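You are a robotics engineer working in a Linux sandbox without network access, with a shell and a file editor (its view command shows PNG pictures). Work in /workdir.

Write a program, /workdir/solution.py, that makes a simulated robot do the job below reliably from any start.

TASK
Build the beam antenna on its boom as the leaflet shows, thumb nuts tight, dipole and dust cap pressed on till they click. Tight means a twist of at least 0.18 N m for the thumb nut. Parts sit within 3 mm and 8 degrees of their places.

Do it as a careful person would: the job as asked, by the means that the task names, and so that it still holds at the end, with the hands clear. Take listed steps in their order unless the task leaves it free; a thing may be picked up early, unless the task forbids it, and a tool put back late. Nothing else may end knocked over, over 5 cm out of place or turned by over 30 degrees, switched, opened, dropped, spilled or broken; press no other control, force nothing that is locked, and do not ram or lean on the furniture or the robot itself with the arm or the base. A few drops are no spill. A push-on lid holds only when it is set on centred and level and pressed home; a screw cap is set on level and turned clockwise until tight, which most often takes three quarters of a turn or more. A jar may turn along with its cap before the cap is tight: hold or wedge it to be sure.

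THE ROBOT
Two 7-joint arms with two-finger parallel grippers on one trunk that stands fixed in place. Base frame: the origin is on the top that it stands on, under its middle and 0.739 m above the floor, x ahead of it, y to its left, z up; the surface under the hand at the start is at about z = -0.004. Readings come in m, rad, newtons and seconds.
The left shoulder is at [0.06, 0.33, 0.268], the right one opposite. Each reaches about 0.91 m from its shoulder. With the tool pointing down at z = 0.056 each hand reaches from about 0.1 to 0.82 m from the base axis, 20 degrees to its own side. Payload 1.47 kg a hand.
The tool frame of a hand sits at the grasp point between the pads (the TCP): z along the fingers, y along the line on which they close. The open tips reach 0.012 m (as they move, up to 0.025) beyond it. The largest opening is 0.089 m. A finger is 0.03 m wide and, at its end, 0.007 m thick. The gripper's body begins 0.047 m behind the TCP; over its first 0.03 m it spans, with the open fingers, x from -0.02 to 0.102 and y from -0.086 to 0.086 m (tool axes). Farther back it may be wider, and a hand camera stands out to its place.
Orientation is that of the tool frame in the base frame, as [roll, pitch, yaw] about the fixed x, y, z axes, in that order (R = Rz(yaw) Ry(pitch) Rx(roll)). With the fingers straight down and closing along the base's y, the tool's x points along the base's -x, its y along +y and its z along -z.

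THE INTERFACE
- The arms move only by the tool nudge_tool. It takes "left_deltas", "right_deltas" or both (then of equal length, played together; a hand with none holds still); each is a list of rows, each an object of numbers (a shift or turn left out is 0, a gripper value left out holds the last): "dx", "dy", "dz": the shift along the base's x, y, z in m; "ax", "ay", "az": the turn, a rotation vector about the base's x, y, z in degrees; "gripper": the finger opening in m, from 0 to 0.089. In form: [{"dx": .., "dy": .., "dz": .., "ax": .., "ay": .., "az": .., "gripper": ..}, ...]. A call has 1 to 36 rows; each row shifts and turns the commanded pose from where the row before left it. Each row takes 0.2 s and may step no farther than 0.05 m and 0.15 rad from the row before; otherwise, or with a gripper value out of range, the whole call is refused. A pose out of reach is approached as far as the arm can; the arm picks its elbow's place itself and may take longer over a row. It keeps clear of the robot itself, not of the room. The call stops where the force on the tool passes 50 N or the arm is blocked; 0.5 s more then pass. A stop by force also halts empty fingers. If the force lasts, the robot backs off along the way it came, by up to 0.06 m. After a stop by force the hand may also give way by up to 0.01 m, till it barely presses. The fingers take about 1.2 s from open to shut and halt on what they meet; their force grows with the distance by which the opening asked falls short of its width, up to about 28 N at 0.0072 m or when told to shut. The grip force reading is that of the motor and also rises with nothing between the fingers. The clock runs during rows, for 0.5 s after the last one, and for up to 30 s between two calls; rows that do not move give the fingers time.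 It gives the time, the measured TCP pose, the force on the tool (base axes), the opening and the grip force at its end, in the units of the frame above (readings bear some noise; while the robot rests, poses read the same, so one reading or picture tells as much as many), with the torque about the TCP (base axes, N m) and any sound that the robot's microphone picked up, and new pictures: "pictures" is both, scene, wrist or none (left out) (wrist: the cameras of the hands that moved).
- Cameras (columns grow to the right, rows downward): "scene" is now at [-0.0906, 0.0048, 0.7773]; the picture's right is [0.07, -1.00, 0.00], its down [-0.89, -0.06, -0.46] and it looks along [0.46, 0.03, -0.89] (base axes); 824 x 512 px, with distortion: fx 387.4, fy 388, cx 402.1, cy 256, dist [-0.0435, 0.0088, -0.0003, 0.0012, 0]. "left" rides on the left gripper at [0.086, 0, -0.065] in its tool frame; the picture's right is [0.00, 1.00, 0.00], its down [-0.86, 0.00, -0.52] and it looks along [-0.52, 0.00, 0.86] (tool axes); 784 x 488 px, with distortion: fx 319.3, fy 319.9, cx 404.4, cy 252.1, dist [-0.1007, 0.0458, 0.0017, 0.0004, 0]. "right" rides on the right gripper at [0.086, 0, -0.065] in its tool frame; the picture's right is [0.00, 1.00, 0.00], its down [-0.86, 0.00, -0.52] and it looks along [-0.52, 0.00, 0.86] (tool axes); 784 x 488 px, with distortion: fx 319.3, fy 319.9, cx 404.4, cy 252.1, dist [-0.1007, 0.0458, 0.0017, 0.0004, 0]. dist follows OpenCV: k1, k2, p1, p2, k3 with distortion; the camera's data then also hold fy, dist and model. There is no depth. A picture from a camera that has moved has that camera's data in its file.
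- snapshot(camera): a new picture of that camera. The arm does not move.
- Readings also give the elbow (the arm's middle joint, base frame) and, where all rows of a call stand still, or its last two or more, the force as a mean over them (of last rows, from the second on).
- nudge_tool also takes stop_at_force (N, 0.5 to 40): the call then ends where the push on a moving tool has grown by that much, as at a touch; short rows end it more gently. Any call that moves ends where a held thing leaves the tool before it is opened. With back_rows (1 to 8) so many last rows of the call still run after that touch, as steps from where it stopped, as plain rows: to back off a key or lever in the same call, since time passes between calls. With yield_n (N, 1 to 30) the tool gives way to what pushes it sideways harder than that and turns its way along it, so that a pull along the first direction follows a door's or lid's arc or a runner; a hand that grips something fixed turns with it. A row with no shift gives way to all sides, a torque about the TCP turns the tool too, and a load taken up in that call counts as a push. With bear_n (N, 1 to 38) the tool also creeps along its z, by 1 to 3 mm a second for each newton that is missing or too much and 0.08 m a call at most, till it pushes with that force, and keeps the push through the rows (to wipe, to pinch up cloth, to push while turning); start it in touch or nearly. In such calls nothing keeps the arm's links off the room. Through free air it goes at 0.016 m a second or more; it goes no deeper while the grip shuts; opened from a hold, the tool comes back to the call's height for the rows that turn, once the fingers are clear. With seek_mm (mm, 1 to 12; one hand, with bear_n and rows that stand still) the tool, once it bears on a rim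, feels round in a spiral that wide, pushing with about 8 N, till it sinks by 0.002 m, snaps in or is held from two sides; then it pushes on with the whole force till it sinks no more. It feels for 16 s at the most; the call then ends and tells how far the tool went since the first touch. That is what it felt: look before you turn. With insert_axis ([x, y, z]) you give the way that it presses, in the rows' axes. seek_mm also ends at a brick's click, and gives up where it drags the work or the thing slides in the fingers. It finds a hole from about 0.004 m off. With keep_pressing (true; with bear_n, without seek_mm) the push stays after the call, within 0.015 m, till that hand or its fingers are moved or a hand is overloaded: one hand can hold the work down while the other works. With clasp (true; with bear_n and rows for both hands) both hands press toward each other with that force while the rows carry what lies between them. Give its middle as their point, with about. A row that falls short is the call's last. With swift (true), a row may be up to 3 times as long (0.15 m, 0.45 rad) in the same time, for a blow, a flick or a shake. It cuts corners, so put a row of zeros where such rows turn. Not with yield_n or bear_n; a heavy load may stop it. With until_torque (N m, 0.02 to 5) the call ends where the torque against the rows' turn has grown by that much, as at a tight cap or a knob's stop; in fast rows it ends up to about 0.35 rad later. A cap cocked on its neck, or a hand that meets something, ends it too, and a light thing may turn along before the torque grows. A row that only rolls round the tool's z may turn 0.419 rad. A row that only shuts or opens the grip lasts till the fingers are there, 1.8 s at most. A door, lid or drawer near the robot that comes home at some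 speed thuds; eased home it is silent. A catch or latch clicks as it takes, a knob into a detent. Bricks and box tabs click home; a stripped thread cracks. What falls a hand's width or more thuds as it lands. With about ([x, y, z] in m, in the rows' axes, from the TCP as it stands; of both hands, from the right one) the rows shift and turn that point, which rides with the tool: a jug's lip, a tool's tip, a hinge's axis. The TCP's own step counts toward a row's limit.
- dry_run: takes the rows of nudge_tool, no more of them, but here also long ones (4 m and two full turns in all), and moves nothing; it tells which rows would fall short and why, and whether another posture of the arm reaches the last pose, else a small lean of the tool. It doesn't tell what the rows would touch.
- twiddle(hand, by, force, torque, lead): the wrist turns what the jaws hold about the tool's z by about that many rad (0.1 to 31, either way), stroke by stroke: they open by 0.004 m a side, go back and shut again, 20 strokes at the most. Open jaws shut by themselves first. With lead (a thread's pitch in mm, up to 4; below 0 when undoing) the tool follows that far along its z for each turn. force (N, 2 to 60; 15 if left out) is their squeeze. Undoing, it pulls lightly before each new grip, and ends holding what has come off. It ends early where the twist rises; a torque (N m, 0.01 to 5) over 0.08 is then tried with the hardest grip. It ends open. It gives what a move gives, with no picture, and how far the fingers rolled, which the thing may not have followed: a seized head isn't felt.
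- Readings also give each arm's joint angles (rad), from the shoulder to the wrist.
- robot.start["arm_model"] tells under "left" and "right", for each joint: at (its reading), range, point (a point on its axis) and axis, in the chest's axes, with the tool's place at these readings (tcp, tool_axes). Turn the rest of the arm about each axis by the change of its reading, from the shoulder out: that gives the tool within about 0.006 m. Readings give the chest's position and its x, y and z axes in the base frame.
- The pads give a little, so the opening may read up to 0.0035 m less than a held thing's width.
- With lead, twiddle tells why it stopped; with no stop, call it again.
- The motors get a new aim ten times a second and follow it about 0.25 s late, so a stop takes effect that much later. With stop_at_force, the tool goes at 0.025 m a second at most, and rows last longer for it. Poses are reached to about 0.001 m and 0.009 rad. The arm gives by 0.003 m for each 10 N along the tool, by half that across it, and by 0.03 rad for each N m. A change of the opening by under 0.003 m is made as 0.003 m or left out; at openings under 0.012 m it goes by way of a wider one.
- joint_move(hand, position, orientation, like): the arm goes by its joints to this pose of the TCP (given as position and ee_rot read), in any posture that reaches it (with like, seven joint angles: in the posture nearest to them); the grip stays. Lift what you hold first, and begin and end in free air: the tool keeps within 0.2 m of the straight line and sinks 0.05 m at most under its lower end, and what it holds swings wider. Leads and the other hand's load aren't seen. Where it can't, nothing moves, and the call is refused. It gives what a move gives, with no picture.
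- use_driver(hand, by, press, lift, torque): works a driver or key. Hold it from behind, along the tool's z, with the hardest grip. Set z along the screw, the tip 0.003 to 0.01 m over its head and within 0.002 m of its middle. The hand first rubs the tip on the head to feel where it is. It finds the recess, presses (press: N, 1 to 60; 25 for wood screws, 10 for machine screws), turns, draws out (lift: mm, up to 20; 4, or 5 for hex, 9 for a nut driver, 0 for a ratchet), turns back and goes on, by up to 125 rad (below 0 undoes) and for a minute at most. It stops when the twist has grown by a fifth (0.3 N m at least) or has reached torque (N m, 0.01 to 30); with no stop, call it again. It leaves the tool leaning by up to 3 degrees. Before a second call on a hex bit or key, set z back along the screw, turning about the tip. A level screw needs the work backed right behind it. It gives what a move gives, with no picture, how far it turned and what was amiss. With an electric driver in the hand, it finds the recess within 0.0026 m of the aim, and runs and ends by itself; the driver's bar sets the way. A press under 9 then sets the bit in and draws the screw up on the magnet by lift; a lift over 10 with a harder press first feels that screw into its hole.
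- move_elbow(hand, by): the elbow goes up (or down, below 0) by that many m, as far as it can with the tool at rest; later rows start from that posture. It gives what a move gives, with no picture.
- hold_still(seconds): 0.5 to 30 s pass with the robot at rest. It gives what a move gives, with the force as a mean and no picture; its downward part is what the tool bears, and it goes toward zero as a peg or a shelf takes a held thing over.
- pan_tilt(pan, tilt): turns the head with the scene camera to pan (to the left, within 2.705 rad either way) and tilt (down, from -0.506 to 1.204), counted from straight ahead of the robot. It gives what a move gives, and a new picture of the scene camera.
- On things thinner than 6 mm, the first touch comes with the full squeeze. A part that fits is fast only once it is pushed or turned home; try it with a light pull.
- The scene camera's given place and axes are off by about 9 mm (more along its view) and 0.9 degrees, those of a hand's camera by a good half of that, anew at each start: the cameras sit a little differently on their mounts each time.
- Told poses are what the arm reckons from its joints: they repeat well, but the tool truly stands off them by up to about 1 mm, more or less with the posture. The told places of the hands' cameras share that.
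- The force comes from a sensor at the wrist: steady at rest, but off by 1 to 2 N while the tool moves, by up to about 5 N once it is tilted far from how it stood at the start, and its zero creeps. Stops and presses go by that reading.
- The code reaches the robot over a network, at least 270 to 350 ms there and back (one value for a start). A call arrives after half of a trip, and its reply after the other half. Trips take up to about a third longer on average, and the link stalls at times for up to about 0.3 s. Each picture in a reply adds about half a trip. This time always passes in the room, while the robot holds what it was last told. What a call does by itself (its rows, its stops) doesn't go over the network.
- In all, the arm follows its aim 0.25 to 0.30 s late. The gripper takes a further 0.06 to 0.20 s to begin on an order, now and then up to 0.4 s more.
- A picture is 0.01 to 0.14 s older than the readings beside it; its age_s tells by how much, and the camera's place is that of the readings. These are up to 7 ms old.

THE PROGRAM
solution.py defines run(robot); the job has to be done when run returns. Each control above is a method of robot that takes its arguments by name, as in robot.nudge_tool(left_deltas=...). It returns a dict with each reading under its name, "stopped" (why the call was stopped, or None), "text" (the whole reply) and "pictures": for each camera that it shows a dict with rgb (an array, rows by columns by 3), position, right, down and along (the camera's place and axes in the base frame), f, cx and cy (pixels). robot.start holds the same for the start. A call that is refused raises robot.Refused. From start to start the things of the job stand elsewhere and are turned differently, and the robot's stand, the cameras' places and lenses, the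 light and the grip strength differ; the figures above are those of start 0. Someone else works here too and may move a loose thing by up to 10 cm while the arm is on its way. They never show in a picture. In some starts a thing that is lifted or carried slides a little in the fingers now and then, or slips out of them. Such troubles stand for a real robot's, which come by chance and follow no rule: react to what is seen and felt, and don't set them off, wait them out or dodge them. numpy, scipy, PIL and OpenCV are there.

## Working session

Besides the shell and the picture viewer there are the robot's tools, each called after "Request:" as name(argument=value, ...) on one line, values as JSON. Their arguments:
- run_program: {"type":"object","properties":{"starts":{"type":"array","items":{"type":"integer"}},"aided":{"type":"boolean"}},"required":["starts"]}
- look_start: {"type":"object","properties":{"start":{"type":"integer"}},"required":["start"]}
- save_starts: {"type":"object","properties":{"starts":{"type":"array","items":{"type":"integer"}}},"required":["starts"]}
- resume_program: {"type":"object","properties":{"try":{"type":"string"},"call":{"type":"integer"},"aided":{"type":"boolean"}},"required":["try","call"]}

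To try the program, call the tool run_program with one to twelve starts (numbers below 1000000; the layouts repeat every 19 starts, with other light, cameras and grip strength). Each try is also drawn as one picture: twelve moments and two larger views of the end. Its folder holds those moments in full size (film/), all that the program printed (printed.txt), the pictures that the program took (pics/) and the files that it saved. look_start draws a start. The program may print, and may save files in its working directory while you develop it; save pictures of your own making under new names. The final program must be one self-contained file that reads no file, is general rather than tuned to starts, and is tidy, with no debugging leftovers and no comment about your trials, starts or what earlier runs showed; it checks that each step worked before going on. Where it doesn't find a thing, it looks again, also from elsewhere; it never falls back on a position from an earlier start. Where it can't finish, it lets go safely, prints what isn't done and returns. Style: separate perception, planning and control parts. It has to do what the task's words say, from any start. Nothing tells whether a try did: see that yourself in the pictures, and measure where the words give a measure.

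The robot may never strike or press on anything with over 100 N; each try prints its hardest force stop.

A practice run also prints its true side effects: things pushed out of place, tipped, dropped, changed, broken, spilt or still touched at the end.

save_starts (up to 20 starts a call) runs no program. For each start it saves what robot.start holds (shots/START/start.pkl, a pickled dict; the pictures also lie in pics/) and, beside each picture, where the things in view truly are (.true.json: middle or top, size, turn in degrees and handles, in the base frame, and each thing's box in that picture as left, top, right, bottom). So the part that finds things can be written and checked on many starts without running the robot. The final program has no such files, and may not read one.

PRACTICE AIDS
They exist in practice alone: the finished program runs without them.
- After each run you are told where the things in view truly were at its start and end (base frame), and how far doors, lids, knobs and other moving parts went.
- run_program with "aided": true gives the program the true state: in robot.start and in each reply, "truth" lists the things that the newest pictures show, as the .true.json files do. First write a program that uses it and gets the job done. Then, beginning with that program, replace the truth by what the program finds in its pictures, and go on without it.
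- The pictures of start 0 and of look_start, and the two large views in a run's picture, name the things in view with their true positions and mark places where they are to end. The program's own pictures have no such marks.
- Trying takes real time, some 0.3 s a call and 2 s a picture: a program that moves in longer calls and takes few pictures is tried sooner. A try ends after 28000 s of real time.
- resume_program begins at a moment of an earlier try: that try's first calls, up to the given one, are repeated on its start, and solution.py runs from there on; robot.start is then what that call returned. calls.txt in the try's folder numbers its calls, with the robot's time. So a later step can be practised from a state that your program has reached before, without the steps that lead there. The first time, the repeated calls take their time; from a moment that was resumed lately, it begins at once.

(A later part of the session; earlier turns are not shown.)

```bash
cd /workdir && cat src/f_plan.py
```

```text
def box(frame, x, y, z):
    """An obstacle with the given ranges (mm) in a frame."""
    ranges = np.array([x, y, z]) * MM
    return frame @ pose(ranges.mean(1)), np.abs(np.diff(ranges)[:, 0]) / 2


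def box_corners(obstacle):
    frame, half = obstacle
    return apply(frame, block(*np.outer(half, (-1, 1))))


class Sighting:
    """A place where a loose part seems to lie; each view that agrees adds to its votes."""

    def __init__(self, kind, place, votes):
        self.kind, self.place, self.votes = kind, place, votes

    def is_at(self, kind, place):
        return self.kind is kind and length(self.place[:2, 3] - place[:2, 3]) < (0.06 if kind.long else 0.022)


class Bench:
    """What is known to stand on the bench. Its frame is where the boom first stood, square to the wall."""

    X_RANGE, Y_RANGE = (-0.53, 0.66), (-0.42, 0.35)

    def __init__(self, boom, shoulders):
        self.frame = self.boom = boom
        self.shoulders = shoulders
        self.leaflet = self.board = self.rack = None
        self.built = []
        self.loose = []
        self.failed_grips = []
        self.clutter = False

    @property
    def level(self):
        return self.boom[2, 3]

    def foot_box(self):
        return box(self.boom, (-113, 107), (-60, 60), (0, 15))

    def boom_boxes(self):
        boxes = [box(self.boom, (-194, 194), (-10.5, 10.5), (49, BOOM_TOP)),
                 box(self.boom, (-23, 17), (-20, 20), (15, 50)),
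                 box(self.boom, (SOCKET_PLACE - 15, SOCKET_PLACE + 15), (-20, 20), (BOOM_TOP, SOCKET_TOP))]
        boxes += [box(self.boom, (x - 3, x + 3), (-3, 3), (BOOM_TOP, STUD_TOP)) for x in STUD_PLACES]
        return boxes + [box(self.boom @ seat.place, *ranges) for seat in self.built for ranges in seat.kind.bounds]

    @staticmethod
    def mast_boxes():
        return [box(np.eye(4), (-55, 55), (-55, 55), (-10, 25)), box(np.eye(4), (-60, 75), (-28, 28), (25, 135)),
                box(pose(0.12 * Z, turn(-9.5 * DEG * Y)), (-30, 25), (-25, 25), (0, 400))]

    def leaflet_boxes(self, depth=3):
        """The leaflet's stand, with its slanting panel taken to be this thick."""
        panel = self.leaflet @ pose(-96 * MM * Y, turn(62.1 * DEG * X))
        return [box(panel, (-211, 211), (0, 299), (-depth, 2)), box(self.leaflet, (-211, 211), (-96, 97), (0, 2)),
                box(self.leaflet, (-110, 110), (0, 97), (0, 170))]

    def plate_boxes(self):
        """The dark patches under the arms."""
        return [box(pose([*s[:2], self.level]), (-94, 84), (-68, 68), (0, 8)) for s in self.shoulders]

    def furniture(self):
        """The wall, the neighbouring jobs, the head, and the larger things of this job."""
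        boxes = [box(self.frame, (-2000, 2000), (358, 900), (0, 2000)),
                 box(self.frame, (660, 1500), (-350, 360), (0, 200)),
                 box(self.frame, (820, 1500), (150, 360), (0, 280)),
                 box(self.frame, (-1500, -518), (-110, 140), (0, 40)),
                 box(self.frame, (-555, -515), (65, 115), (0, 92)),
                 box(self.frame, (-1500, -760), (-200, 140), (0, 100)),
                 box(self.frame, (-1500, -700), (140, 360), (0, 280)),
                 box(np.eye(4), (-170, -20), (-60, 60), (450, 860)),
                 box(self.board, (-95, 95), (-100, 100), (0, 8)), self.foot_box()]
        boxes += [box(self.rack, *ranges) for ranges in RACK_BLOCKS if self.rack is not None]
        return boxes + self.boom_boxes() + self.mast_boxes() + self.leaflet_boxes(130)

    def obstacles(self):
        parts = [box(s.place, *ranges) for s in self.loose if s.votes > 1.2 for ranges in s.kind.bounds]
        return self.furniture() + parts

    def height_over(self, points):
        """How far points are from what a part could lie on."""
        return np.minimum(points[..., 2] - self.level, box_distance(self.furniture(), points))

    def distance(self, points):
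        """How far points are from the bench top, from all on it, and from the zones that the robot keeps free around its feet."""
        zone = np.interp(points[..., 2] / MM, (0, 25, 40, 100, 135, 200), (65, 69, 79, 76, 55, -200)) * MM
        return np.min([points[..., 2] - self.level, box_distance(self.obstacles(), points)]
                      + [length((points - shoulder)[..., :2]) - zone for shoulder in self.shoulders], 0)

    def masks(self, view):
        """Pixels that show tall furniture; those that show dark plates; and those on top of the boom's foot."""
        groups = (self.boom_boxes() + self.mast_boxes() + self.leaflet_boxes(), self.plate_boxes() + [self.foot_box()],
                  [box(self.boom, (-107, 101), (-54, 54), (14, 15))])
        return [view.silhouette([fine_edges(box_corners(b)) for b in boxes], np.eye(4), 2) for boxes in groups]

    def note(self, top):
        """Takes in what a top view shows, and doubts what it should show but does not."""
        self.clutter = np.where(top.open, top.coloured, self.clutter)
        confirmed = []
        wanted = dict.fromkeys(seat.kind for seat in SEATS if seat not in self.built)
        for kind in wanted:
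            for place, suits in top.spots(kind):
                sighting = next((s for s in self.loose if s.is_at(kind, place)), None)
                if sighting is None:
                    sighting = Sighting(kind, place, 0)
                    self.loose.append(sighting)
                if 3 * suits > 0.8 * sighting.votes:
                    sighting.place = place
                sighting.votes = max(sighting.votes, min(sighting.votes + suits, 3 * suits))
                confirmed.append(sighting)
        for sighting in self.loose:
            if sighting not in confirmed and top.sees(sighting.place[:3, 3]):
                sighting.votes -= 1
        self.loose = [s for s in self.loose if s.votes > 0 and s.kind in wanted]

    def forget(self, kind, place):
        """Drops the sightings that a part with this pose accounts for."""
        def within(sighting):
            return kind.shape.distance(apply(inverse(place), sighting.place[None, :3, 3]))[0] < 6 * MM
        self.loose = [s for s in self.loose if not s.is_at(kind, place) and not within(s)]

    def distrust(self, tool):
        """An extra cost for a tool pose that is like one at which a grip has failed."""
        cost = 0
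        for failed in self.failed_grips:
            change = inverse(failed) @ tool
            turns = np.arccos(np.clip([abs(change[1, 1]), change[2, 2]], -1, 1))
            cost += 5 * np.exp(-length(np.r_[change[:3, 3] / (7 * MM), turns / (25 * DEG)]) ** 2)
        return cost

    def doubt_around(self, place):
        for sighting in self.loose:
            if length(sighting.place[:3, 3] - place[:3, 3]) < 0.1:
                sighting.votes = min(sighting.votes, 0.1)

    def expect(self, kind, place):
        self.forget(kind, place)
        self.loose.append(Sighting(kind, place, 3.5))

    def free_room(self, points):
        """How much bare bench, with no part of the antenna to come over it, lies around the spots under the points."""
        boxes = self.obstacles() + [box(self.boom, (-200, 200), (-90, 90), (-100, 100))]
        clutter = np.pad(cv2.erode(self.clutter.astype(np.uint8), brush(5))[1:-1, 1:-1], 1, constant_values=1)
        cells = (apply(inverse(self.frame), points)[..., :2] - [self.X_RANGE[0], self.Y_RANGE[0]]) / TopView.CELL
        columns, rows = np.clip(cells, 0, np.array(clutter.shape[::-1]) - 1).astype(int).T
        rooms = [cv2.distanceTransform(1 - clutter, cv2.DIST_L2, 3)[rows, columns].T * TopView.CELL,
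                 box_distance(boxes, points * [1, 1, 0] + self.level * Z), points[..., 0] - 0.06]
        return np.min(rooms + [length((points - shoulder)[..., :2]) - 0.14 for shoulder in self.shoulders], 0)

    def free_spots(self, room, near):
        """A few spots on the bench that are near a point and have about this much room."""
        x, y = np.meshgrid(np.arange(*self.X_RANGE, 0.04), np.arange(*self.Y_RANGE, 0.04))
        spots = apply(self.frame, np.c_[x.ravel(), y.ravel(), 0 * x.ravel()])
        return spots[np.argsort(length(spots - near) + 12 * np.maximum(room - self.free_room(spots), 0))[:14:2]]


def box_distance(boxes, points):
    nearest = np.inf
    for frame, half in boxes:
        over = np.abs((points - frame[:3, 3]) @ frame[:3, :3]) - half
        outside = np.maximum(over, 0)
        depth = np.minimum(np.maximum(np.maximum(over[..., 0], over[..., 1]), over[..., 2]), 0)
        nearest = np.minimum(nearest, np.sqrt(np.einsum("...i,...i", outside, outside)) + depth)
    return nearest


def fine_edges(corners):
    """Points on all lines between the corners, so that a large box can be drawn through a bending lens."""
    shares = np.linspace(0, 0.5, 4)[:, None, None, None]
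    return (corners * shares + corners[:, None] * (1 - shares)).reshape(-1, 3)


def tool_axes(approach, closing):
    return np.stack([np.cross(closing, approach), closing, approach], 1)


def downward(azimuth, lean=0.0):
    """Tool axes with the fingers down and the camera toward the azimuth; a lean lifts the camera."""
    return tool_axes(-Z, bearing(azimuth - np.pi / 2)) @ turn(lean * Y)


class Planner:
    """Chooses postures and ways for one arm that keep clear of the bench and of the robot.

    The more setbacks a step has had, the more its choices stray from the cheapest one.
    """

    def __init__(self, arm, bench, posture, opening, load, other_balls, setbacks):
        self.arm, self.bench, self.posture, self.other_balls = arm, bench, posture, other_balls
        self.load, self.on_tool = load, np.r_[hand_balls(opening), load]
        self.delicate = FINGER_BALLS + len(load)
        self.setbacks = setbacks

    def hand_gaps(self, tools):
        """Room around the gripper's body, and around its fingers and load, at the tool poses."""
        middles = self.on_tool[:, :3] @ tools[:, :3, :3].transpose(0, 2, 1) + tools[:, None, :3, 3]
        gaps = self.bench.distance(middles) - self.on_tool[:, 3]
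        return gaps[:, :-self.delicate].min(1), gaps[:, -self.delicate:].min(1)

    def gaps(self, postures):
        """Room between the arm and the bench's things, and between the arm and the robot."""
        middles, radii, links = self.arm.balls(postures, self.on_tool)
        moving = links > 2
        to_bench = (self.bench.distance(middles[:, moving]) - radii[moving] - 8 * MM * (links[moving] < 7)).min(1)
        others, other_radii = self.other_balls
        far, near = links > 4, links < 3
        return to_bench, np.minimum(
            ball_gap(middles[:, moving], radii[moving], others[None], other_radii),
            ball_gap(middles[:, far], radii[far], middles[:, near], radii[near]))

    def ranked(self, tools, costs, room=3 * MM):
        """(cost, number, posture) for those tool poses that the arm can take, the cheapest first."""
        tools = np.array(tools)
        costs = costs + 0.3 * min(self.setbacks, 4) * np.random.default_rng(self.setbacks).random(len(tools))
        body, fingers = self.hand_gaps(tools)
        left, found = np.flatnonzero((body > max(room, 2 * MM)) & (fingers > room)), []
        for swivels in ((0,), (0.5, -0.5, 1.0, -1.0)):
            if len(left) == 0:
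                break
            numbers, swivel = np.repeat(left, len(swivels)), np.tile(swivels, len(left))
            postures, good = self.arm.reach(tools[numbers], swivel)
            if not good.any():
                continue
            numbers, postures = numbers[good], postures[good]
            to_bench, to_robot = self.gaps(postures)
            strain = (8 * np.maximum(0.25 - self.arm.room(postures), 0) + 100 * np.maximum(0.03 - to_robot, 0)
                      + 2 * np.maximum(0.8 - postures[:, 3], 0) + 6 * np.maximum(postures[:, 3] - 2.95, 0)
                      + 2 * np.maximum(0.4 - np.abs(postures[:, 5]), 0))
            total = (costs[numbers] + strain + 60 * np.maximum(room + 0.015 - body[numbers], 0)
                     + 0.5 * np.abs(postures[:, 2]) + 0.1 * np.abs(postures - self.posture).max(1))
            clear = (to_bench > room) & (to_robot > 4 * MM)
            found += zip(total[clear], numbers[clear], postures[clear])
            left = np.setdiff1d(left, numbers[clear & (strain < 0.3)])
            left = left[costs[left] < min((f[0] for f in found), default=np.inf)]
        return sorted(found, key=lambda f: f[0])

    def looks(self, target, size, camera, distances, apart=()):
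        """Ranked postures from which the hand's camera has a free sight of a target, away from earlier eyes."""
        tools, costs = [], []
        for azimuth, lean, distance in itertools.product(range(0, 360, 30), (-25, -10, 5, 20, 35), distances):
            axes = downward(azimuth * DEG, lean * DEG)
            tools.append(pose(target - axes @ apply(camera, distance * Z), axes))
            costs.append(((lean - 10) / 28) ** 2 + 8 * (distance - distances[0]))
        tools, costs = np.array(tools), np.array(costs)
        eyes = (tools @ camera)[:, :3, 3]
        shares = np.linspace(0.2, 0.9, 12)
        lines = target + (eyes - target)[:, None] * shares[:, None]
        free = box_distance(self.bench.furniture(), lines)
        for shoulder in self.bench.shoulders:
            free = np.minimum(free, length((lines - shoulder)[..., :2]) - 0.05)
        costs += 300 * np.maximum(size * (1 - shares) - free, 0).max(1)
        for eye in apart:
            costs += 6 * np.maximum(0.5 - angle_between(eyes - target, eye - target), 0)
        order = np.argsort(costs)
        return [posture for _, _, posture in self.ranked(tools[order], costs[order], 12 * MM)]

    def looks_from(self, target, camera, azimuth, lean, distance):
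        """Ranked postures from which the hand's camera sees a target from about this side."""
        changes = np.array(list(itertools.product((0, 0.25, -0.25, 0.5, -0.5), (0, 0.17, 0.35), (0, 0.04))))
        axes = [downward(azimuth + a, lean + b) for a, b, _ in changes]
        tools = [pose(target - a @ apply(camera, (distance + c) * Z), a) for a, c in zip(axes, changes[:, 2])]
        return [posture for _, _, posture in self.ranked(tools, np.abs(changes) @ [0.6, 0.6, 3], 0.025)]

    def overviews(self, target, camera):
        """Ranked postures from which the hand's camera looks down on a wide stretch around a target."""
        tools, costs = [], []
        for azimuth, lean, distance in itertools.product(range(0, 360, 30), (25, 10, -5), (0.36, 0.3, 0.44)):
            axes = downward(azimuth * DEG, lean * DEG)
            tools.append(pose(target - axes @ apply(camera, distance * unit([0, -0.12, 1])), axes))
            costs.append((25 - lean) / 30 + 5 * abs(distance - 0.36))
        return [posture for _, _, posture in self.ranked(tools, costs, 0.03)]

    def backed_off(self, posture, by, room):
        """The posture after a straight shift of the tool; None if that way is not clear."""
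        tool = self.arm.tools(posture)[0]
        goals = np.array([shifted(tool, share * by) for share in np.linspace(0, 1, max(8, int(length(by) / 0.007)))])
        postures, good = self.arm.solve(goals, [posture] * len(goals))
        to_bench, to_robot = self.gaps(postures)
        smooth = np.abs(np.diff(postures, axis=0)).max() < 0.15
        return postures[-1] if good.all() and smooth and to_bench.min() > 0.7 * room and to_robot.min() > 3 * MM else None

    def retreat(self):
        """A short shift, upward if that may be, which gives the hand more room; none where it has enough."""
        tool = self.arm.tools(self.posture)[0]
        ways = [Z, -tool[:3, 2]] + [bearing(a * DEG) + rise * Z for rise in (1, 0.1) for a in range(0, 360, 45)]
        for way in 0.04 * unit(ways):
            body, fingers = self.hand_gaps(np.array([shifted(tool, share * way) for share in np.linspace(0, 1, 9)]))
            gaps = np.minimum(body, fingers)
            if gaps[0] < 0.015 and gaps[-1] > gaps[0] + 2 * MM and body.min() > min(body[0] - MM, 2 * MM):
                return way
        return np.zeros(3)

    def sidestep(self, by):
        """The least level shift after which the tool can be drawn back by so much without its load catching the boom."""
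        load = apply(self.arm.tools(self.posture)[0], self.load[:, :3])
        swept = load + np.linspace(0.3, 1.2, 12)[:, None, None] * by
        for reach, angle in itertools.product((0, 0.012, 0.025, 0.045, 0.07), range(0, 360, 30)):
            aside = reach * bearing(angle * DEG)
            if box_distance(self.bench.boom_boxes(), swept + aside).min() > 5 * MM:
                if reach == 0 or self.backed_off(self.posture, aside, MM) is not None:
                    return aside
        return np.zeros(3)

    def _straight(self, a, b, ends, room):
        """Whether all joints may turn evenly from one posture to the other; near the way's ends less room will do."""
        postures = np.linspace(a, b, int(np.abs((b - a) * [3, 3, 2, 2, 1, 1, 0.6]).max() / 0.06) + 3)
        for gaps, wanted in zip(self.gaps(np.r_[ends, postures]), (room, 0.6 * room)):
            eased = gaps[:2, None] - 1.5 * MM + 1.6 * room * np.abs(postures - ends[:, None]).max(2)
            if (gaps[2:] < np.minimum(wanted, eased.min(0))).any():
                return False
        return True

    def _legs(self, a, b):
        """Stops on the way from one posture to the other, between which the tool goes fairly straight."""
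        places = self.arm.tools(np.linspace(a, b, 15))[:, :3, 3]
        chord = np.linspace(places[0], places[-1], len(places))
        if length(places - chord).max() < 0.17 and places[:, 2].min() > chord[:, 2].min() - 0.035:
            return [b]
        return self._legs(a, (a + b) / 2) + self._legs((a + b) / 2, b)

    def _stops(self, ends):
        """The ends of a way, and postures above and beside them through which it may lead."""
        stops = list(ends)
        for posture, tool in zip(ends, self.arm.tools(ends)):
            outward = unit((tool[:3, 3] - self.arm.shoulder) * [1, 1, 0])
            shifts = [-0.06 * tool[:3, 2], 0.06 * Z, 0.13 * Z, 0.22 * Z, 0.12 * (Z + outward), 0.12 * (Z - outward),
                      0.1 * (Z + X), 0.1 * (Z - X), 0.1 * (Z + Y), 0.1 * (Z - Y)]
            postures, good = self.arm.solve([shifted(tool, s) for s in shifts], [posture] * len(shifts))
            stops += list(postures[good])
            stops += [np.array([posture[0] + posture[2], -0.5, 0, 2.35, 0, 1.3, roll]) for roll in ends[:, 6]]
        stops += [np.array([0, lift, 0, 1.8 - lift, 0, 1.3, roll]) for lift in (-0.3, -0.8) for roll in ends[:, 6]]
        return stops

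    def _route(self, stops, room):
        """The numbers of the stops on the shortest clear route from the first to the second, or None."""
        cost = np.abs((stops - stops[:, None]) * [1.5, 1.5, 1, 1, 1, 1, 0.5]).max(2) + 0.6
        frontier, reached = [(0.0, [0])], set()
        while frontier:
            frontier.sort(key=lambda f: -f[0] - cost[f[1][-1], 1] * (f[1][-1] != 1))
            spent, route = frontier.pop()
            if route[-1] in reached or (len(route) > 1 and not self._straight(*stops[route[-2:]], stops[:2], room)):
                continue
            if route[-1] == 1:
                return route
            reached.add(route[-1])
            frontier += [(spent + cost[route[-1], i], route + [i]) for i in range(len(stops)) if i not in reached]
        return None

    def way(self, goal, room, trail):
        """Postures that lead to the goal with this much room around the arm, maybe back along a trail; or None."""
        stops = np.array(self._stops(np.array([self.posture, goal])) + trail)
        route = self._route(stops, room)
        return route and [leg for a, b in zip(route, route[1:]) for leg in self._legs(stops[a], stops[b])]


def ball_gap(a, a_radii, b, b_radii):
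    """The least gap between two sets of balls, for each posture."""
    squares = (a * a).sum(2)[:, :, None] + (b * b).sum(2)[:, None] - 2 * a @ b.transpose(0, 2, 1)
    return (np.sqrt(np.maximum(squares, 0)) - a_radii[:, None] - b_radii).min((1, 2))


FROM_BELOW = 128 * DEG


class Grip:
    """A way to hold a part: the tool's pose in the part's axes, and the part's width there.

    The tool may come rolled about the part's y; the jaws then turn the part square as they shut.
    """

    def __init__(self, square, width, cost, roll=0.0):
        self.square, self.width, self.cost = square, width, cost
        self.tool = pose(axes=turn(roll * Y)) @ square


def grips(kind, down):
    """Ways to take a part as it lies; down is given in its axes."""
    found = []

    def add(axes, tips, width, cost, give=4.5, rolls=(0,)):
        slant = angle_between(axes[:, 2], down)
        for shallow in np.linspace(0, 1, 4) if slant < 62 * DEG else ():
            tool = pose(tips - (tip_reach(width) + shallow * give * MM) * axes[:, 2], axes)
            total = cost + 0.5 * slant + abs(axes[:, 1] @ down) + 2 * shallow ** 2
            found.extend(Grip(tool, width, total + abs(roll) / 6, roll * DEG) for roll in rolls)

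    for (closing, width), lean in itertools.product(kind.jaws, np.arange(-165, 181, 15) * DEG):
        axes = tool_axes(-Z, closing) @ turn(lean * Y)
        most = 7 if abs(lean) > FROM_BELOW else 9
        aside = np.clip(14 * np.sin(lean), -most, most) * MM * axes[:, 0]
        if lean == 0:
            add(axes, kind.tips * Z, width, 20 * width)
        elif abs(lean) > FROM_BELOW:
            add(axes, kind.shape.pieces[0].mean(0) + 3 * MM * axes[:, 2] + aside, width, 5 + 2 * (np.pi - abs(lean)))
        else:
            tips = min(-kind.tips + MM, 4 * MM) * axes[:, 2] + aside
            add(axes, tips, width, 2.5 + abs(lean) + (0 if -50 * DEG < lean < 95 * DEG else 6))
    if kind.flat:
        thickness, reach = kind.flat
        for end, edge, lean, out in itertools.product((1, -1), (1, -1), (0, -15, -30), (56, 66, 48)):
            axes = tool_axes(edge * X, edge * end * Z) @ turn(lean * DEG * Y)
            tips = np.array([edge * reach, end * out, 0]) * MM
            add(axes, tips, thickness * MM, 6 - lean / 20 + abs(out - 58) / 10, reach + 2, (0, 10, -10))
    return found


def squared(held, grip):
    """A part's pose in the hand once the shut jaws have centred it and turned it square to them."""
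    pads = pose(0.018 * Z)
    held = pads @ pose(axes=align(held[:3, :3] @ grip.square[:3, 1], Y)) @ inverse(pads) @ held
    held[1, 3] = inverse(grip.square)[1, 3]
    return held


def free_slides(kind, place, bench):
    """Level shifts that a lying part can make without meeting anything, first those that give it most room."""
    points = apply(place, kind.shape.samples)
    points[:, 2] = np.maximum(points[:, 2], points[:, 2].min() + 4 * MM)
    shifts = np.array([reach * bearing(heading(place[:3, 1]) + angle * DEG)
                       for reach in (0.03, 0.055, 0.085, 0.13) for angle in range(0, 360, 90 if kind.long else 30)])
    gaps = box_distance(bench.obstacles(), points + np.linspace(0, 1, 15)[:, None, None, None] * shifts[:, None]).min(2)
    merits = np.minimum(bench.free_room(points + shifts[:, None]), 0.03).mean(1) - 0.4 * length(shifts)
    return [shifts[i] for i in np.argsort(-merits) if gaps[:, i].min() >= np.clip(gaps[0, i], -2 * MM, MM)]


def shoving_poses(kind, place, way, on_top):
    """Tool poses, and their costs, with the shut fingers just behind a lying part, or else on top of it."""
    frame = np.array([way, np.cross(Z, way), Z])
    corners, middle = apply(place, kind.shape.corners) @ frame.T, frame @ place[:3, 3]
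    low, high = corners.min(0), corners.max(0)
    balls = hand_balls(0)[-FINGER_BALLS:]
    tools, costs = [], []
    for spin, lean, roll in itertools.product(range(0, 360, 30 if on_top else 180), range(-70, 71, 10), range(-42, 43, 7)):
        axes = turn(spin * DEG * Z) @ turn(roll * DEG * Y) @ tool_axes(-Z, X) @ turn(lean * DEG * Y)
        middles = balls[:, :3] @ axes.T
        heights = middles[:, 2] - balls[:, 3]
        x, y, _ = middle - middles[heights < heights.min() + (3 if on_top else 8) * MM].mean(0)
        if on_top:
            spots = [(x, y, high[2] + 1.5 * MM - heights.min())]
        else:
            front = (middles[:, 0] + balls[:, 3])[heights < heights.min() + high[2] - low[2]].max()
            spots = [(low[0] - 3 * MM - front, y + aside * MM, low[2] + 4 * MM - heights.min()) for aside in (0, 5, -5)]
        tools += [pose(frame.T @ spot, frame.T @ axes) for spot in spots]
        costs += [abs(lean) / 15 + abs(roll) / 25 + abs(spot[1] - y) / (3 * MM) for spot in spots]
    return tools, costs


def laying_poses(kind, held, opening, bench, near):
    """Poses near a point, with their costs, in which a held part can be let go; upright and with no drop is best."""
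    found = []
    axis = Y if kind.long else held[1, :3]
    balls = hand_balls(opening)
    middles = apply(inverse(held), balls[:, :3])
    spots = bench.free_spots(kind.shape.radius + (0 if kind.long else 0.04), near)
    for tilt, cost in ((0, 0), (12, 0.5), (-12, 0.5), (24, 1.5), (-24, 1.5), (90, 5), (-90, 5), (180, 6)):
        tilted = turn(tilt * DEG * axis)
        under = -(kind.shape.corners @ tilted[2]).min()
        drop = max(0, (balls[:, 3] - middles @ tilted[2]).max() - under)
        if tilted[2] @ held[2, :3] < -0.4 and drop < 0.015:
            found += [(pose(spot + (under + drop + 4 * MM) * Z, bench.frame[:3, :3] @ turn(angle * DEG * Z) @ tilted),
                       cost + drop / (5 * MM)) for spot in spots for angle in range(0, 360, 45)]
    rooms = bench.free_room(np.array([apply(place, kind.shape.samples) for place, _ in found])).min(1) if found else []
    return [(place, cost + 30 * max(0.035 - room, 0)) for (place, cost), room in zip(found, rooms) if room > 0.01]


def taking_grips(kind, held, width):
    """Ways for the other hand to take a part that is held by its flat end, or from below."""
    giver = inverse(held)
    if kind.long and abs(held[1, 2]) > 0.5:
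        return [min((g for g in grips(kind, -Z) if g.tool[1, 0] * giver[1, 3] < 0), key=lambda g: g.cost)]
    if kind.long:
        return [min((g for g in grips(kind, edge) if g.tool[1, 3] * giver[1, 0] < -0.02), key=lambda g: g.cost)
                for edge in (X, -X)]
    # The fingers come aslant, so that just their corners go in between the jaws that hold the part.
    reached = apply(giver, [[x, 0, tip_reach(width)] for x in (-0.013, 0.013)])[:, 2].max()
    corner = max(reached - width / 2 + 3.5 * MM, -4.5 * MM) * Z
    found = []
    for closing in np.outer((1, -1), unit(np.cross(Z, giver[:3, 1]))):
        across = max(kind.jaws, key=lambda jaws: jaws[0] @ closing)[1]
        axes = tool_axes(-Z, closing) @ turn(45 * DEG * Y)
        found.append(Grip(pose(corner - axes @ [-0.015, 0, tip_reach(across)], axes), across, 0))
    return found


def meetings(options, held, boom, toward):
    """Where two hands can both hold a part: the taker's grip, its tool's pose, the giver's, and a cost."""
    found = []
    for grip, swing, slant, roll in itertools.product(options, (0, -25, 25, -50, 50), (30, 45, 60, 75), range(4)):
        outward = bearing(toward + swing * DEG)
        back = np.sin(slant * DEG) * outward + np.cos(slant * DEG) * Z
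        taker = pose(axes=tool_axes(-back, np.cross(Z, outward)) @ turn(roll * np.pi / 2 * Z))
        giver = taker @ inverse(grip.tool) @ inverse(held)
        cost = abs(swing) / 100 + (slant * DEG) ** 2 + angle_between(giver[:3, 2], -Z) ** 2
        for along, across, height in itertools.product((0, -0.08, 0.08), (-0.1, -0.04, 0.03), (0.17, 0.22, 0.28)):
            place = apply(boom, [0, across, height]) * [1, 0, 1] + along * Y
            if giver[2, 2] < 0.1:
                found.append((grip, shifted(taker, place), shifted(giver, place), cost + 5 * height))
    return found
```

```bash
cd /workdir && sed -n 305,372p src/h_job.py; cat src/f_seats.py src/g_control.py
```

```text
    def _take(self, hand, kind, place, views, grip, opening, start):
        """Goes in from the start posture and shuts the jaws on the part; gives the pose that it came from."""
        hand.grip(opening)
        hand.travel([start])
        above = hand.pose
        try:
            place = self.scout.look_again(hand, kind, place, views)
            self.bench.failed_grips.append(place @ grip.tool)
            if hand.move(place @ grip.tool, 5 * MM, stop_at_force=4)["stopped"]:
                raise Trouble(f"the hand met something beside the {kind.name}")
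            hand.settle(place @ grip.tool)
            if length(hand.offset(place @ grip.tool)[0]) > 3 * MM:
                raise Trouble(f"the hand does not get to the {kind.name}")
            place = self.scout.look_again(hand, kind, place, views)
            if length(hand.offset(place @ grip.tool)[0]) > 1.5 * MM:
                hand.settle(place @ grip.tool)
            held = squared(inverse(hand.pose) @ place, grip)
            hand.grip(grip.width - 10 * MM)
            if abs(hand.opening - grip.width) > 2.5 * MM:
                hand.grip(opening)
                raise Trouble(f"the fingers missed the {kind.name}")
        except Trouble:
            hand.move(above)
            raise
        hand.kind, hand.held, hand.width = kind, held, grip.width
        self.bench.failed_grips = []
        return above

    @staticmethod
    def inspect(hand, least=0.0):
        """Finds how the part now sits in the hand, which has to show at least so clearly; gives the view."""
        view = hand.view()
        if hand.has_lost_part():
            raise Trouble(f"the {hand.kind.name} slipped out of the fingers")
        if not hand.holds_by_end():
            hand.held, merit = find_in_hand(view, hand.kind.shape, hand.pose, hand.held)
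            if merit < least:
                raise Trouble(f"the {hand.kind.name} has shifted in the fingers")
        return view

    @staticmethod
    def _plan_meeting(giver):
        """The giver's posture, and the other hand's grip, its opening before it and its posture to start from."""
        taker = giver.other
        options = taking_grips(giver.kind, giver.held, giver.width)
        opening = options[0].width + 20 * MM
        toward = heading(taker.arm.shoulder - giver.arm.shoulder)
        chosen, taking, giving, costs = zip(*meetings(options, giver.held, giver.boom, toward))
        alone = taker.planner(opening, giver.balls(giver.parked()))
        taker_costs = {i: cost for cost, i, _ in reversed(alone.ranked(taking, costs, 0.02))}
        both = [(cost + taker_costs[i] - costs[i], i, posture)
                for cost, i, posture in giver.planner().ranked(giving, costs, 0.02) if i in taker_costs]
        for _, i, posture in sorted(both, key=lambda b: b[0])[:40]:
            planner = taker.planner(opening, giver.balls(posture, with_fingers=False))
            for _, _, there in planner.ranked([taking[i]], [0], 0.02):
                start = planner.backed_off(there, -0.06 * taking[i][:3, 2], 0.02)
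                if start is not None:
                    return posture, chosen[i], opening, start
        raise Trouble("the hands cannot meet")

    def pass_on(self, giver):
        """Lets the other hand take the part from another side; gives that hand."""
        taker = giver.other
        taker.park()
        posture, *plan = self._plan_meeting(giver)
        giver.travel([posture])
        self.inspect(giver)
        self._take(taker, giver.kind, giver.part, [], *plan)


class Seat:
    """Where a part belongs, in the boom's axes.

    Measured up from there, entry is where the part first meets its mate, rest is where it may be let go,
    and deepest is how far the hand follows it down.
    """

    def __init__(self, kind, along, height, entry, rest, deepest):
        self.kind, self.place = kind, pose(np.array([along, 0, height]) * MM)
        self.entry, self.rest, self.deepest = entry * MM, rest * MM, deepest * MM
        self.name = f"{kind.name} {along + 194} mm from the red end"


SEATS = ([Seat(SADDLES, x, 73.7, 26, 6, 3.8) for x in STUD_PLACES]
         + [Seat(kind, x, 84, 16, 5.5, 5.4) for kind, x in zip(ELEMENTS, STUD_PLACES)]
         + [Seat(NUTS, x, 95, 8, 6, 3.5) for x in STUD_PLACES]
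         + [Seat(DIPOLES, SOCKET_PLACE, 95, 9, 2, -4), Seat(CAPS, SOCKET_PLACE, 111.9, 9.6, 1, -4)])


class HoleSearch:
    """Keeps the odds of where a hole lies, as level offsets of the tool from its first aim."""

    def __init__(self, sight):
        self.spots = np.mgrid[-22:23, -22:23].reshape(2, -1).T * 0.2 * MM
        self.aims = np.mgrid[-4:5, -4:5].reshape(2, -1).T * MM
        along = self.spots @ unit(sight[:2])
        self.odds = (1 + (length(self.spots) ** 2 - 0.6 * along ** 2) / (1.2 * MM) ** 2) ** -2.5

    def missed(self, aim, at, push):
        """The part stood up at this offset; on a bevel, the push points toward the hole."""
        toward = self.spots - at
        far = length(toward)
        slant = np.clip(length(push[:2]) / push[2] - 0.35, 0, 0.4) / 0.4
        self.odds *= np.where(far < 0.7 * MM, 0.03, np.where(far < 1.1 * MM, 0.5, 1))
        self.odds *= np.where(length(self.spots - aim) < 0.6 * MM, 0.5, 1)
        self.odds *= 1 + 12 * slant * (far < 1.8 * MM) * (unit(toward) @ unit(push[:2]) > 0.5)

    def next_aim(self):
        return self.aims[((length(self.aims[:, None] - self.spots) < 0.8 * MM) @ self.odds).argmax()]


# ======================================================================
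# Control
# ======================================================================

WIDE_OPEN = 0.089


class Trouble(Exception):
    """A step did not work out; it may be tried again."""


class Link:
    """The line to the robot, which keeps its newest readings and the sounds that it has heard."""

    def __init__(self, robot):
        self.robot, self.readings, self.sounds = robot, dict(robot.start), ""

    def call(self, name, **arguments):
        try:
            reply = getattr(self.robot, name)(**arguments)
        except self.robot.Refused as refusal:
            raise Trouble(f"{name} was refused: {refusal}") from refusal
        self.readings.update(reply)
        self.sounds += str(reply.get("heard", ""))
        return reply

    def picture(self, camera):
        return self.call("snapshot", camera=camera)["pictures"][camera]


class Hand:
    """One arm with its gripper and camera."""

    def __init__(self, link, side):
        self.link, self.side = link, side
        self.arm = Arm(link.readings["arm_model"][side], np.array(link.readings["chest position"]))
        self.told_camera = inverse(self.pose) @ View(link.readings["pictures"][side]).told
        self.mount = np.eye(4)
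        self.other = self.bench = self.boom = None
        self.kind = self.held = self.width = None
        self.setbacks = 0
        self.trail = []

    def read(self, name):
        return np.array(self.link.readings[f"{self.side}_{name}"], float)

    @property
    def pose(self):
        return pose(self.read("position"), Rotation.from_euler("xyz", self.read("ee_rot")).as_matrix())

    @property
    def posture(self):
        return self.read("joint angles")

    @property
    def opening(self):
        return float(self.read("opening"))

    @property
    def camera(self):
        return self.told_camera @ self.mount

    @property
    def part(self):
        """Where the held part is."""
        return self.pose @ self.held

    def has_lost_part(self):
        return self.kind is not None and self.opening < max(self.width - 5 * MM, 0.3 * self.width)

    def holds_by_end(self):
        """Whether the jaws lie on the flat faces of a long part."""
        return self.kind.long and abs(self.held[1, 2]) > 0.5

    def holds_from_below(self):
        return angle_between(self.held[:3, 2], -Z) > FROM_BELOW

    def holds_well(self):
        """Whether the part is held from above, and by more than its rim."""
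        top = self.kind.shape.pieces[0][:, 2].max()
        depth = tip_reach(self.width) - apply(self.held, top * Z)[2]
        return angle_between(self.held[:3, 2], -Z) < 38 * DEG and depth > 0.4 * (top - self.kind.tips)

    def load_balls(self):
        if self.kind is None:
            return np.zeros((0, 4))
        points = apply(self.held, self.kind.shape.samples)
        return np.c_[points, np.zeros(len(points))]

    def balls(self, posture=None, with_fingers=True):
        on_tool = hand_balls(self.opening)
        on_tool = np.r_[on_tool, self.load_balls()] if with_fingers else on_tool[:-FINGER_BALLS]
        middles, radii, _ = self.arm.balls(self.posture if posture is None else posture, on_tool)
        return middles[0], radii

    def planner(self, opening=None, other_balls=None):
        """For the hand as it is, or for the empty hand with that opening."""
        load = self.load_balls()[:None if opening is None else 0]
        return Planner(self.arm, self.bench, self.posture, self.opening if opening is None else opening,
                       load, other_balls or self.other.balls(), self.setbacks)

    def view(self, depth=np.inf):
        """A picture from the resting hand, with the robot's own parts up to that depth marked as covered."""
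        self.link.call("hold_still", seconds=0.5)
        view = View(self.link.picture(self.side), self.mount)
        fingers = [corners * MM for corners, _ in finger_pieces(self.opening)]
        view.blocked = view.silhouette(fingers, self.pose, 4)
        middles, radii = self.balls()
        view.cover(middles[:18], radii[:18])
        middles, radii = self.other.balls()
        view.cover(middles, radii * (length(middles - view.eye) < depth))
        return view

    def nudge(self, rows, **options):
        return self.link.call("nudge_tool", **{self.side + "_deltas": rows}, **options)

    @staticmethod
    def rows(shift, twist=np.zeros(3), step=0.02):
        count = int(min(32, max(1, np.ceil(length(shift) / step), np.ceil(length(twist) / 0.1))))
        values = np.r_[shift, np.asarray(twist) / DEG] / count
        return [dict(zip(("dx", "dy", "dz", "ax", "ay", "az"), values.tolist()))] * count

    def offset(self, goal):
        now = self.pose
        return goal[:3, 3] - now[:3, 3], turn_vector(goal[:3, :3] @ now[:3, :3].T)

    def move(self, goal, step=0.02, **options):
        """Straight to a pose of the tool."""
        return self.nudge(self.rows(*self.offset(goal), step), **options)

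    def shift(self, by, step=0.02, **options):
        return self.nudge(self.rows(by, step=step), **options)

    def settle(self, goal):
        """To a nearby pose, as closely as the arm's steps of a millimetre and half a degree allow."""
        for _ in range(4):
            shift, twist = self.offset(goal)
            if np.abs(shift).max() < 0.62 * MM and np.abs(twist).max() < 0.4 * DEG:
                return
            self.nudge(self.rows(np.round(shift / MM) * MM, np.round(2 * twist / DEG) * DEG / 2, 0.01) + [{}] * 2)

    def feel(self, shift=np.zeros(3)):
        """Makes a small slow shift and gives the force on the tool at rest after it."""
        self.nudge(self.rows(shift, step=2 * MM) + [{}] * 2)
        return self.read("mean force")

    def touch_down(self, depth):
        """Sinks by at most this depth, until the tool bears lightly."""
        free = self.feel()
        for _ in range(round(depth / MM)):
            if (self.feel(-MM * Z) - free)[2] > 3:
                return

    def ease(self, free, push, allowed=2.5):
        """Gives way to a sideways push; free is the force reading out of touch. Gives the push that is left."""
        for _ in range(3):
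            if length(push[:2]) < allowed:
                break
            push = self.feel(np.round(0.9 * unit(push * [1, 1, 0])) * MM) - free
        return push

    def approach(self, goal):
        """Straight to a pose, giving up at a touch."""
        stopped = self.move(goal, 5 * MM, stop_at_force=6)["stopped"]
        if stopped:
            raise Trouble(f"the {self.side} hand stopped: {stopped}")
        self.settle(goal)

    def grip(self, opening):
        return self.nudge([{"gripper": float(np.clip(opening, 0, WIDE_OPEN))}])

    def release(self, opening):
        if self.grip(opening)["stopped"]:
            self.grip(opening)
        self.kind = self.held = self.width = None

    def travel(self, goals):
        """By the joints to the first of these postures that has a clear way."""
        for room, goal in itertools.product((0.025, 0.014, 0.006, 0.07), goals[:3]):
            if np.abs(goal - self.posture).max() < 0.003:
                return
            way = self.planner().way(goal, room, self.trail)
            if way is not None and all(self._joint_move(posture) for posture in way):
                return
        raise Trouble(f"the {self.side} arm has no clear way")

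    def _joint_move(self, posture, splits=2):
        """Whether the arm got there; a move that is refused is tried again in halves."""
        tool = self.arm.tools(posture)[0]
        self.trail = self.trail[-4:] + [self.posture, posture]
        try:
            reply = self.link.call("joint_move", hand=self.side, position=tool[:3, 3].tolist(), like=posture.tolist(),
                                   orientation=Rotation.from_matrix(tool[:3, :3]).as_euler("xyz").tolist())
        except Trouble:
            halves = (self.posture + posture) / 2, posture
            return splits > 0 and all(self._joint_move(half, splits - 1) for half in halves)
        if reply["stopped"]:
            raise Trouble(f"the {self.side} arm stopped: {reply['stopped']}")
        return True

    def parked(self):
        """A posture out to the arm's own side, clear of the work."""
        return np.array([np.sign(self.arm.shoulder[1]) * self.arm.axes[0, 2] * 0.9, -0.7, 0, 2.4, 0, 1.44, 0])

    def park(self):
        if np.abs(self.parked() - self.posture)[:6].max() > 0.15:
            self.travel([np.r_[self.parked()[:6], np.clip(self.posture[6], -1.5, 1.5)]])
```

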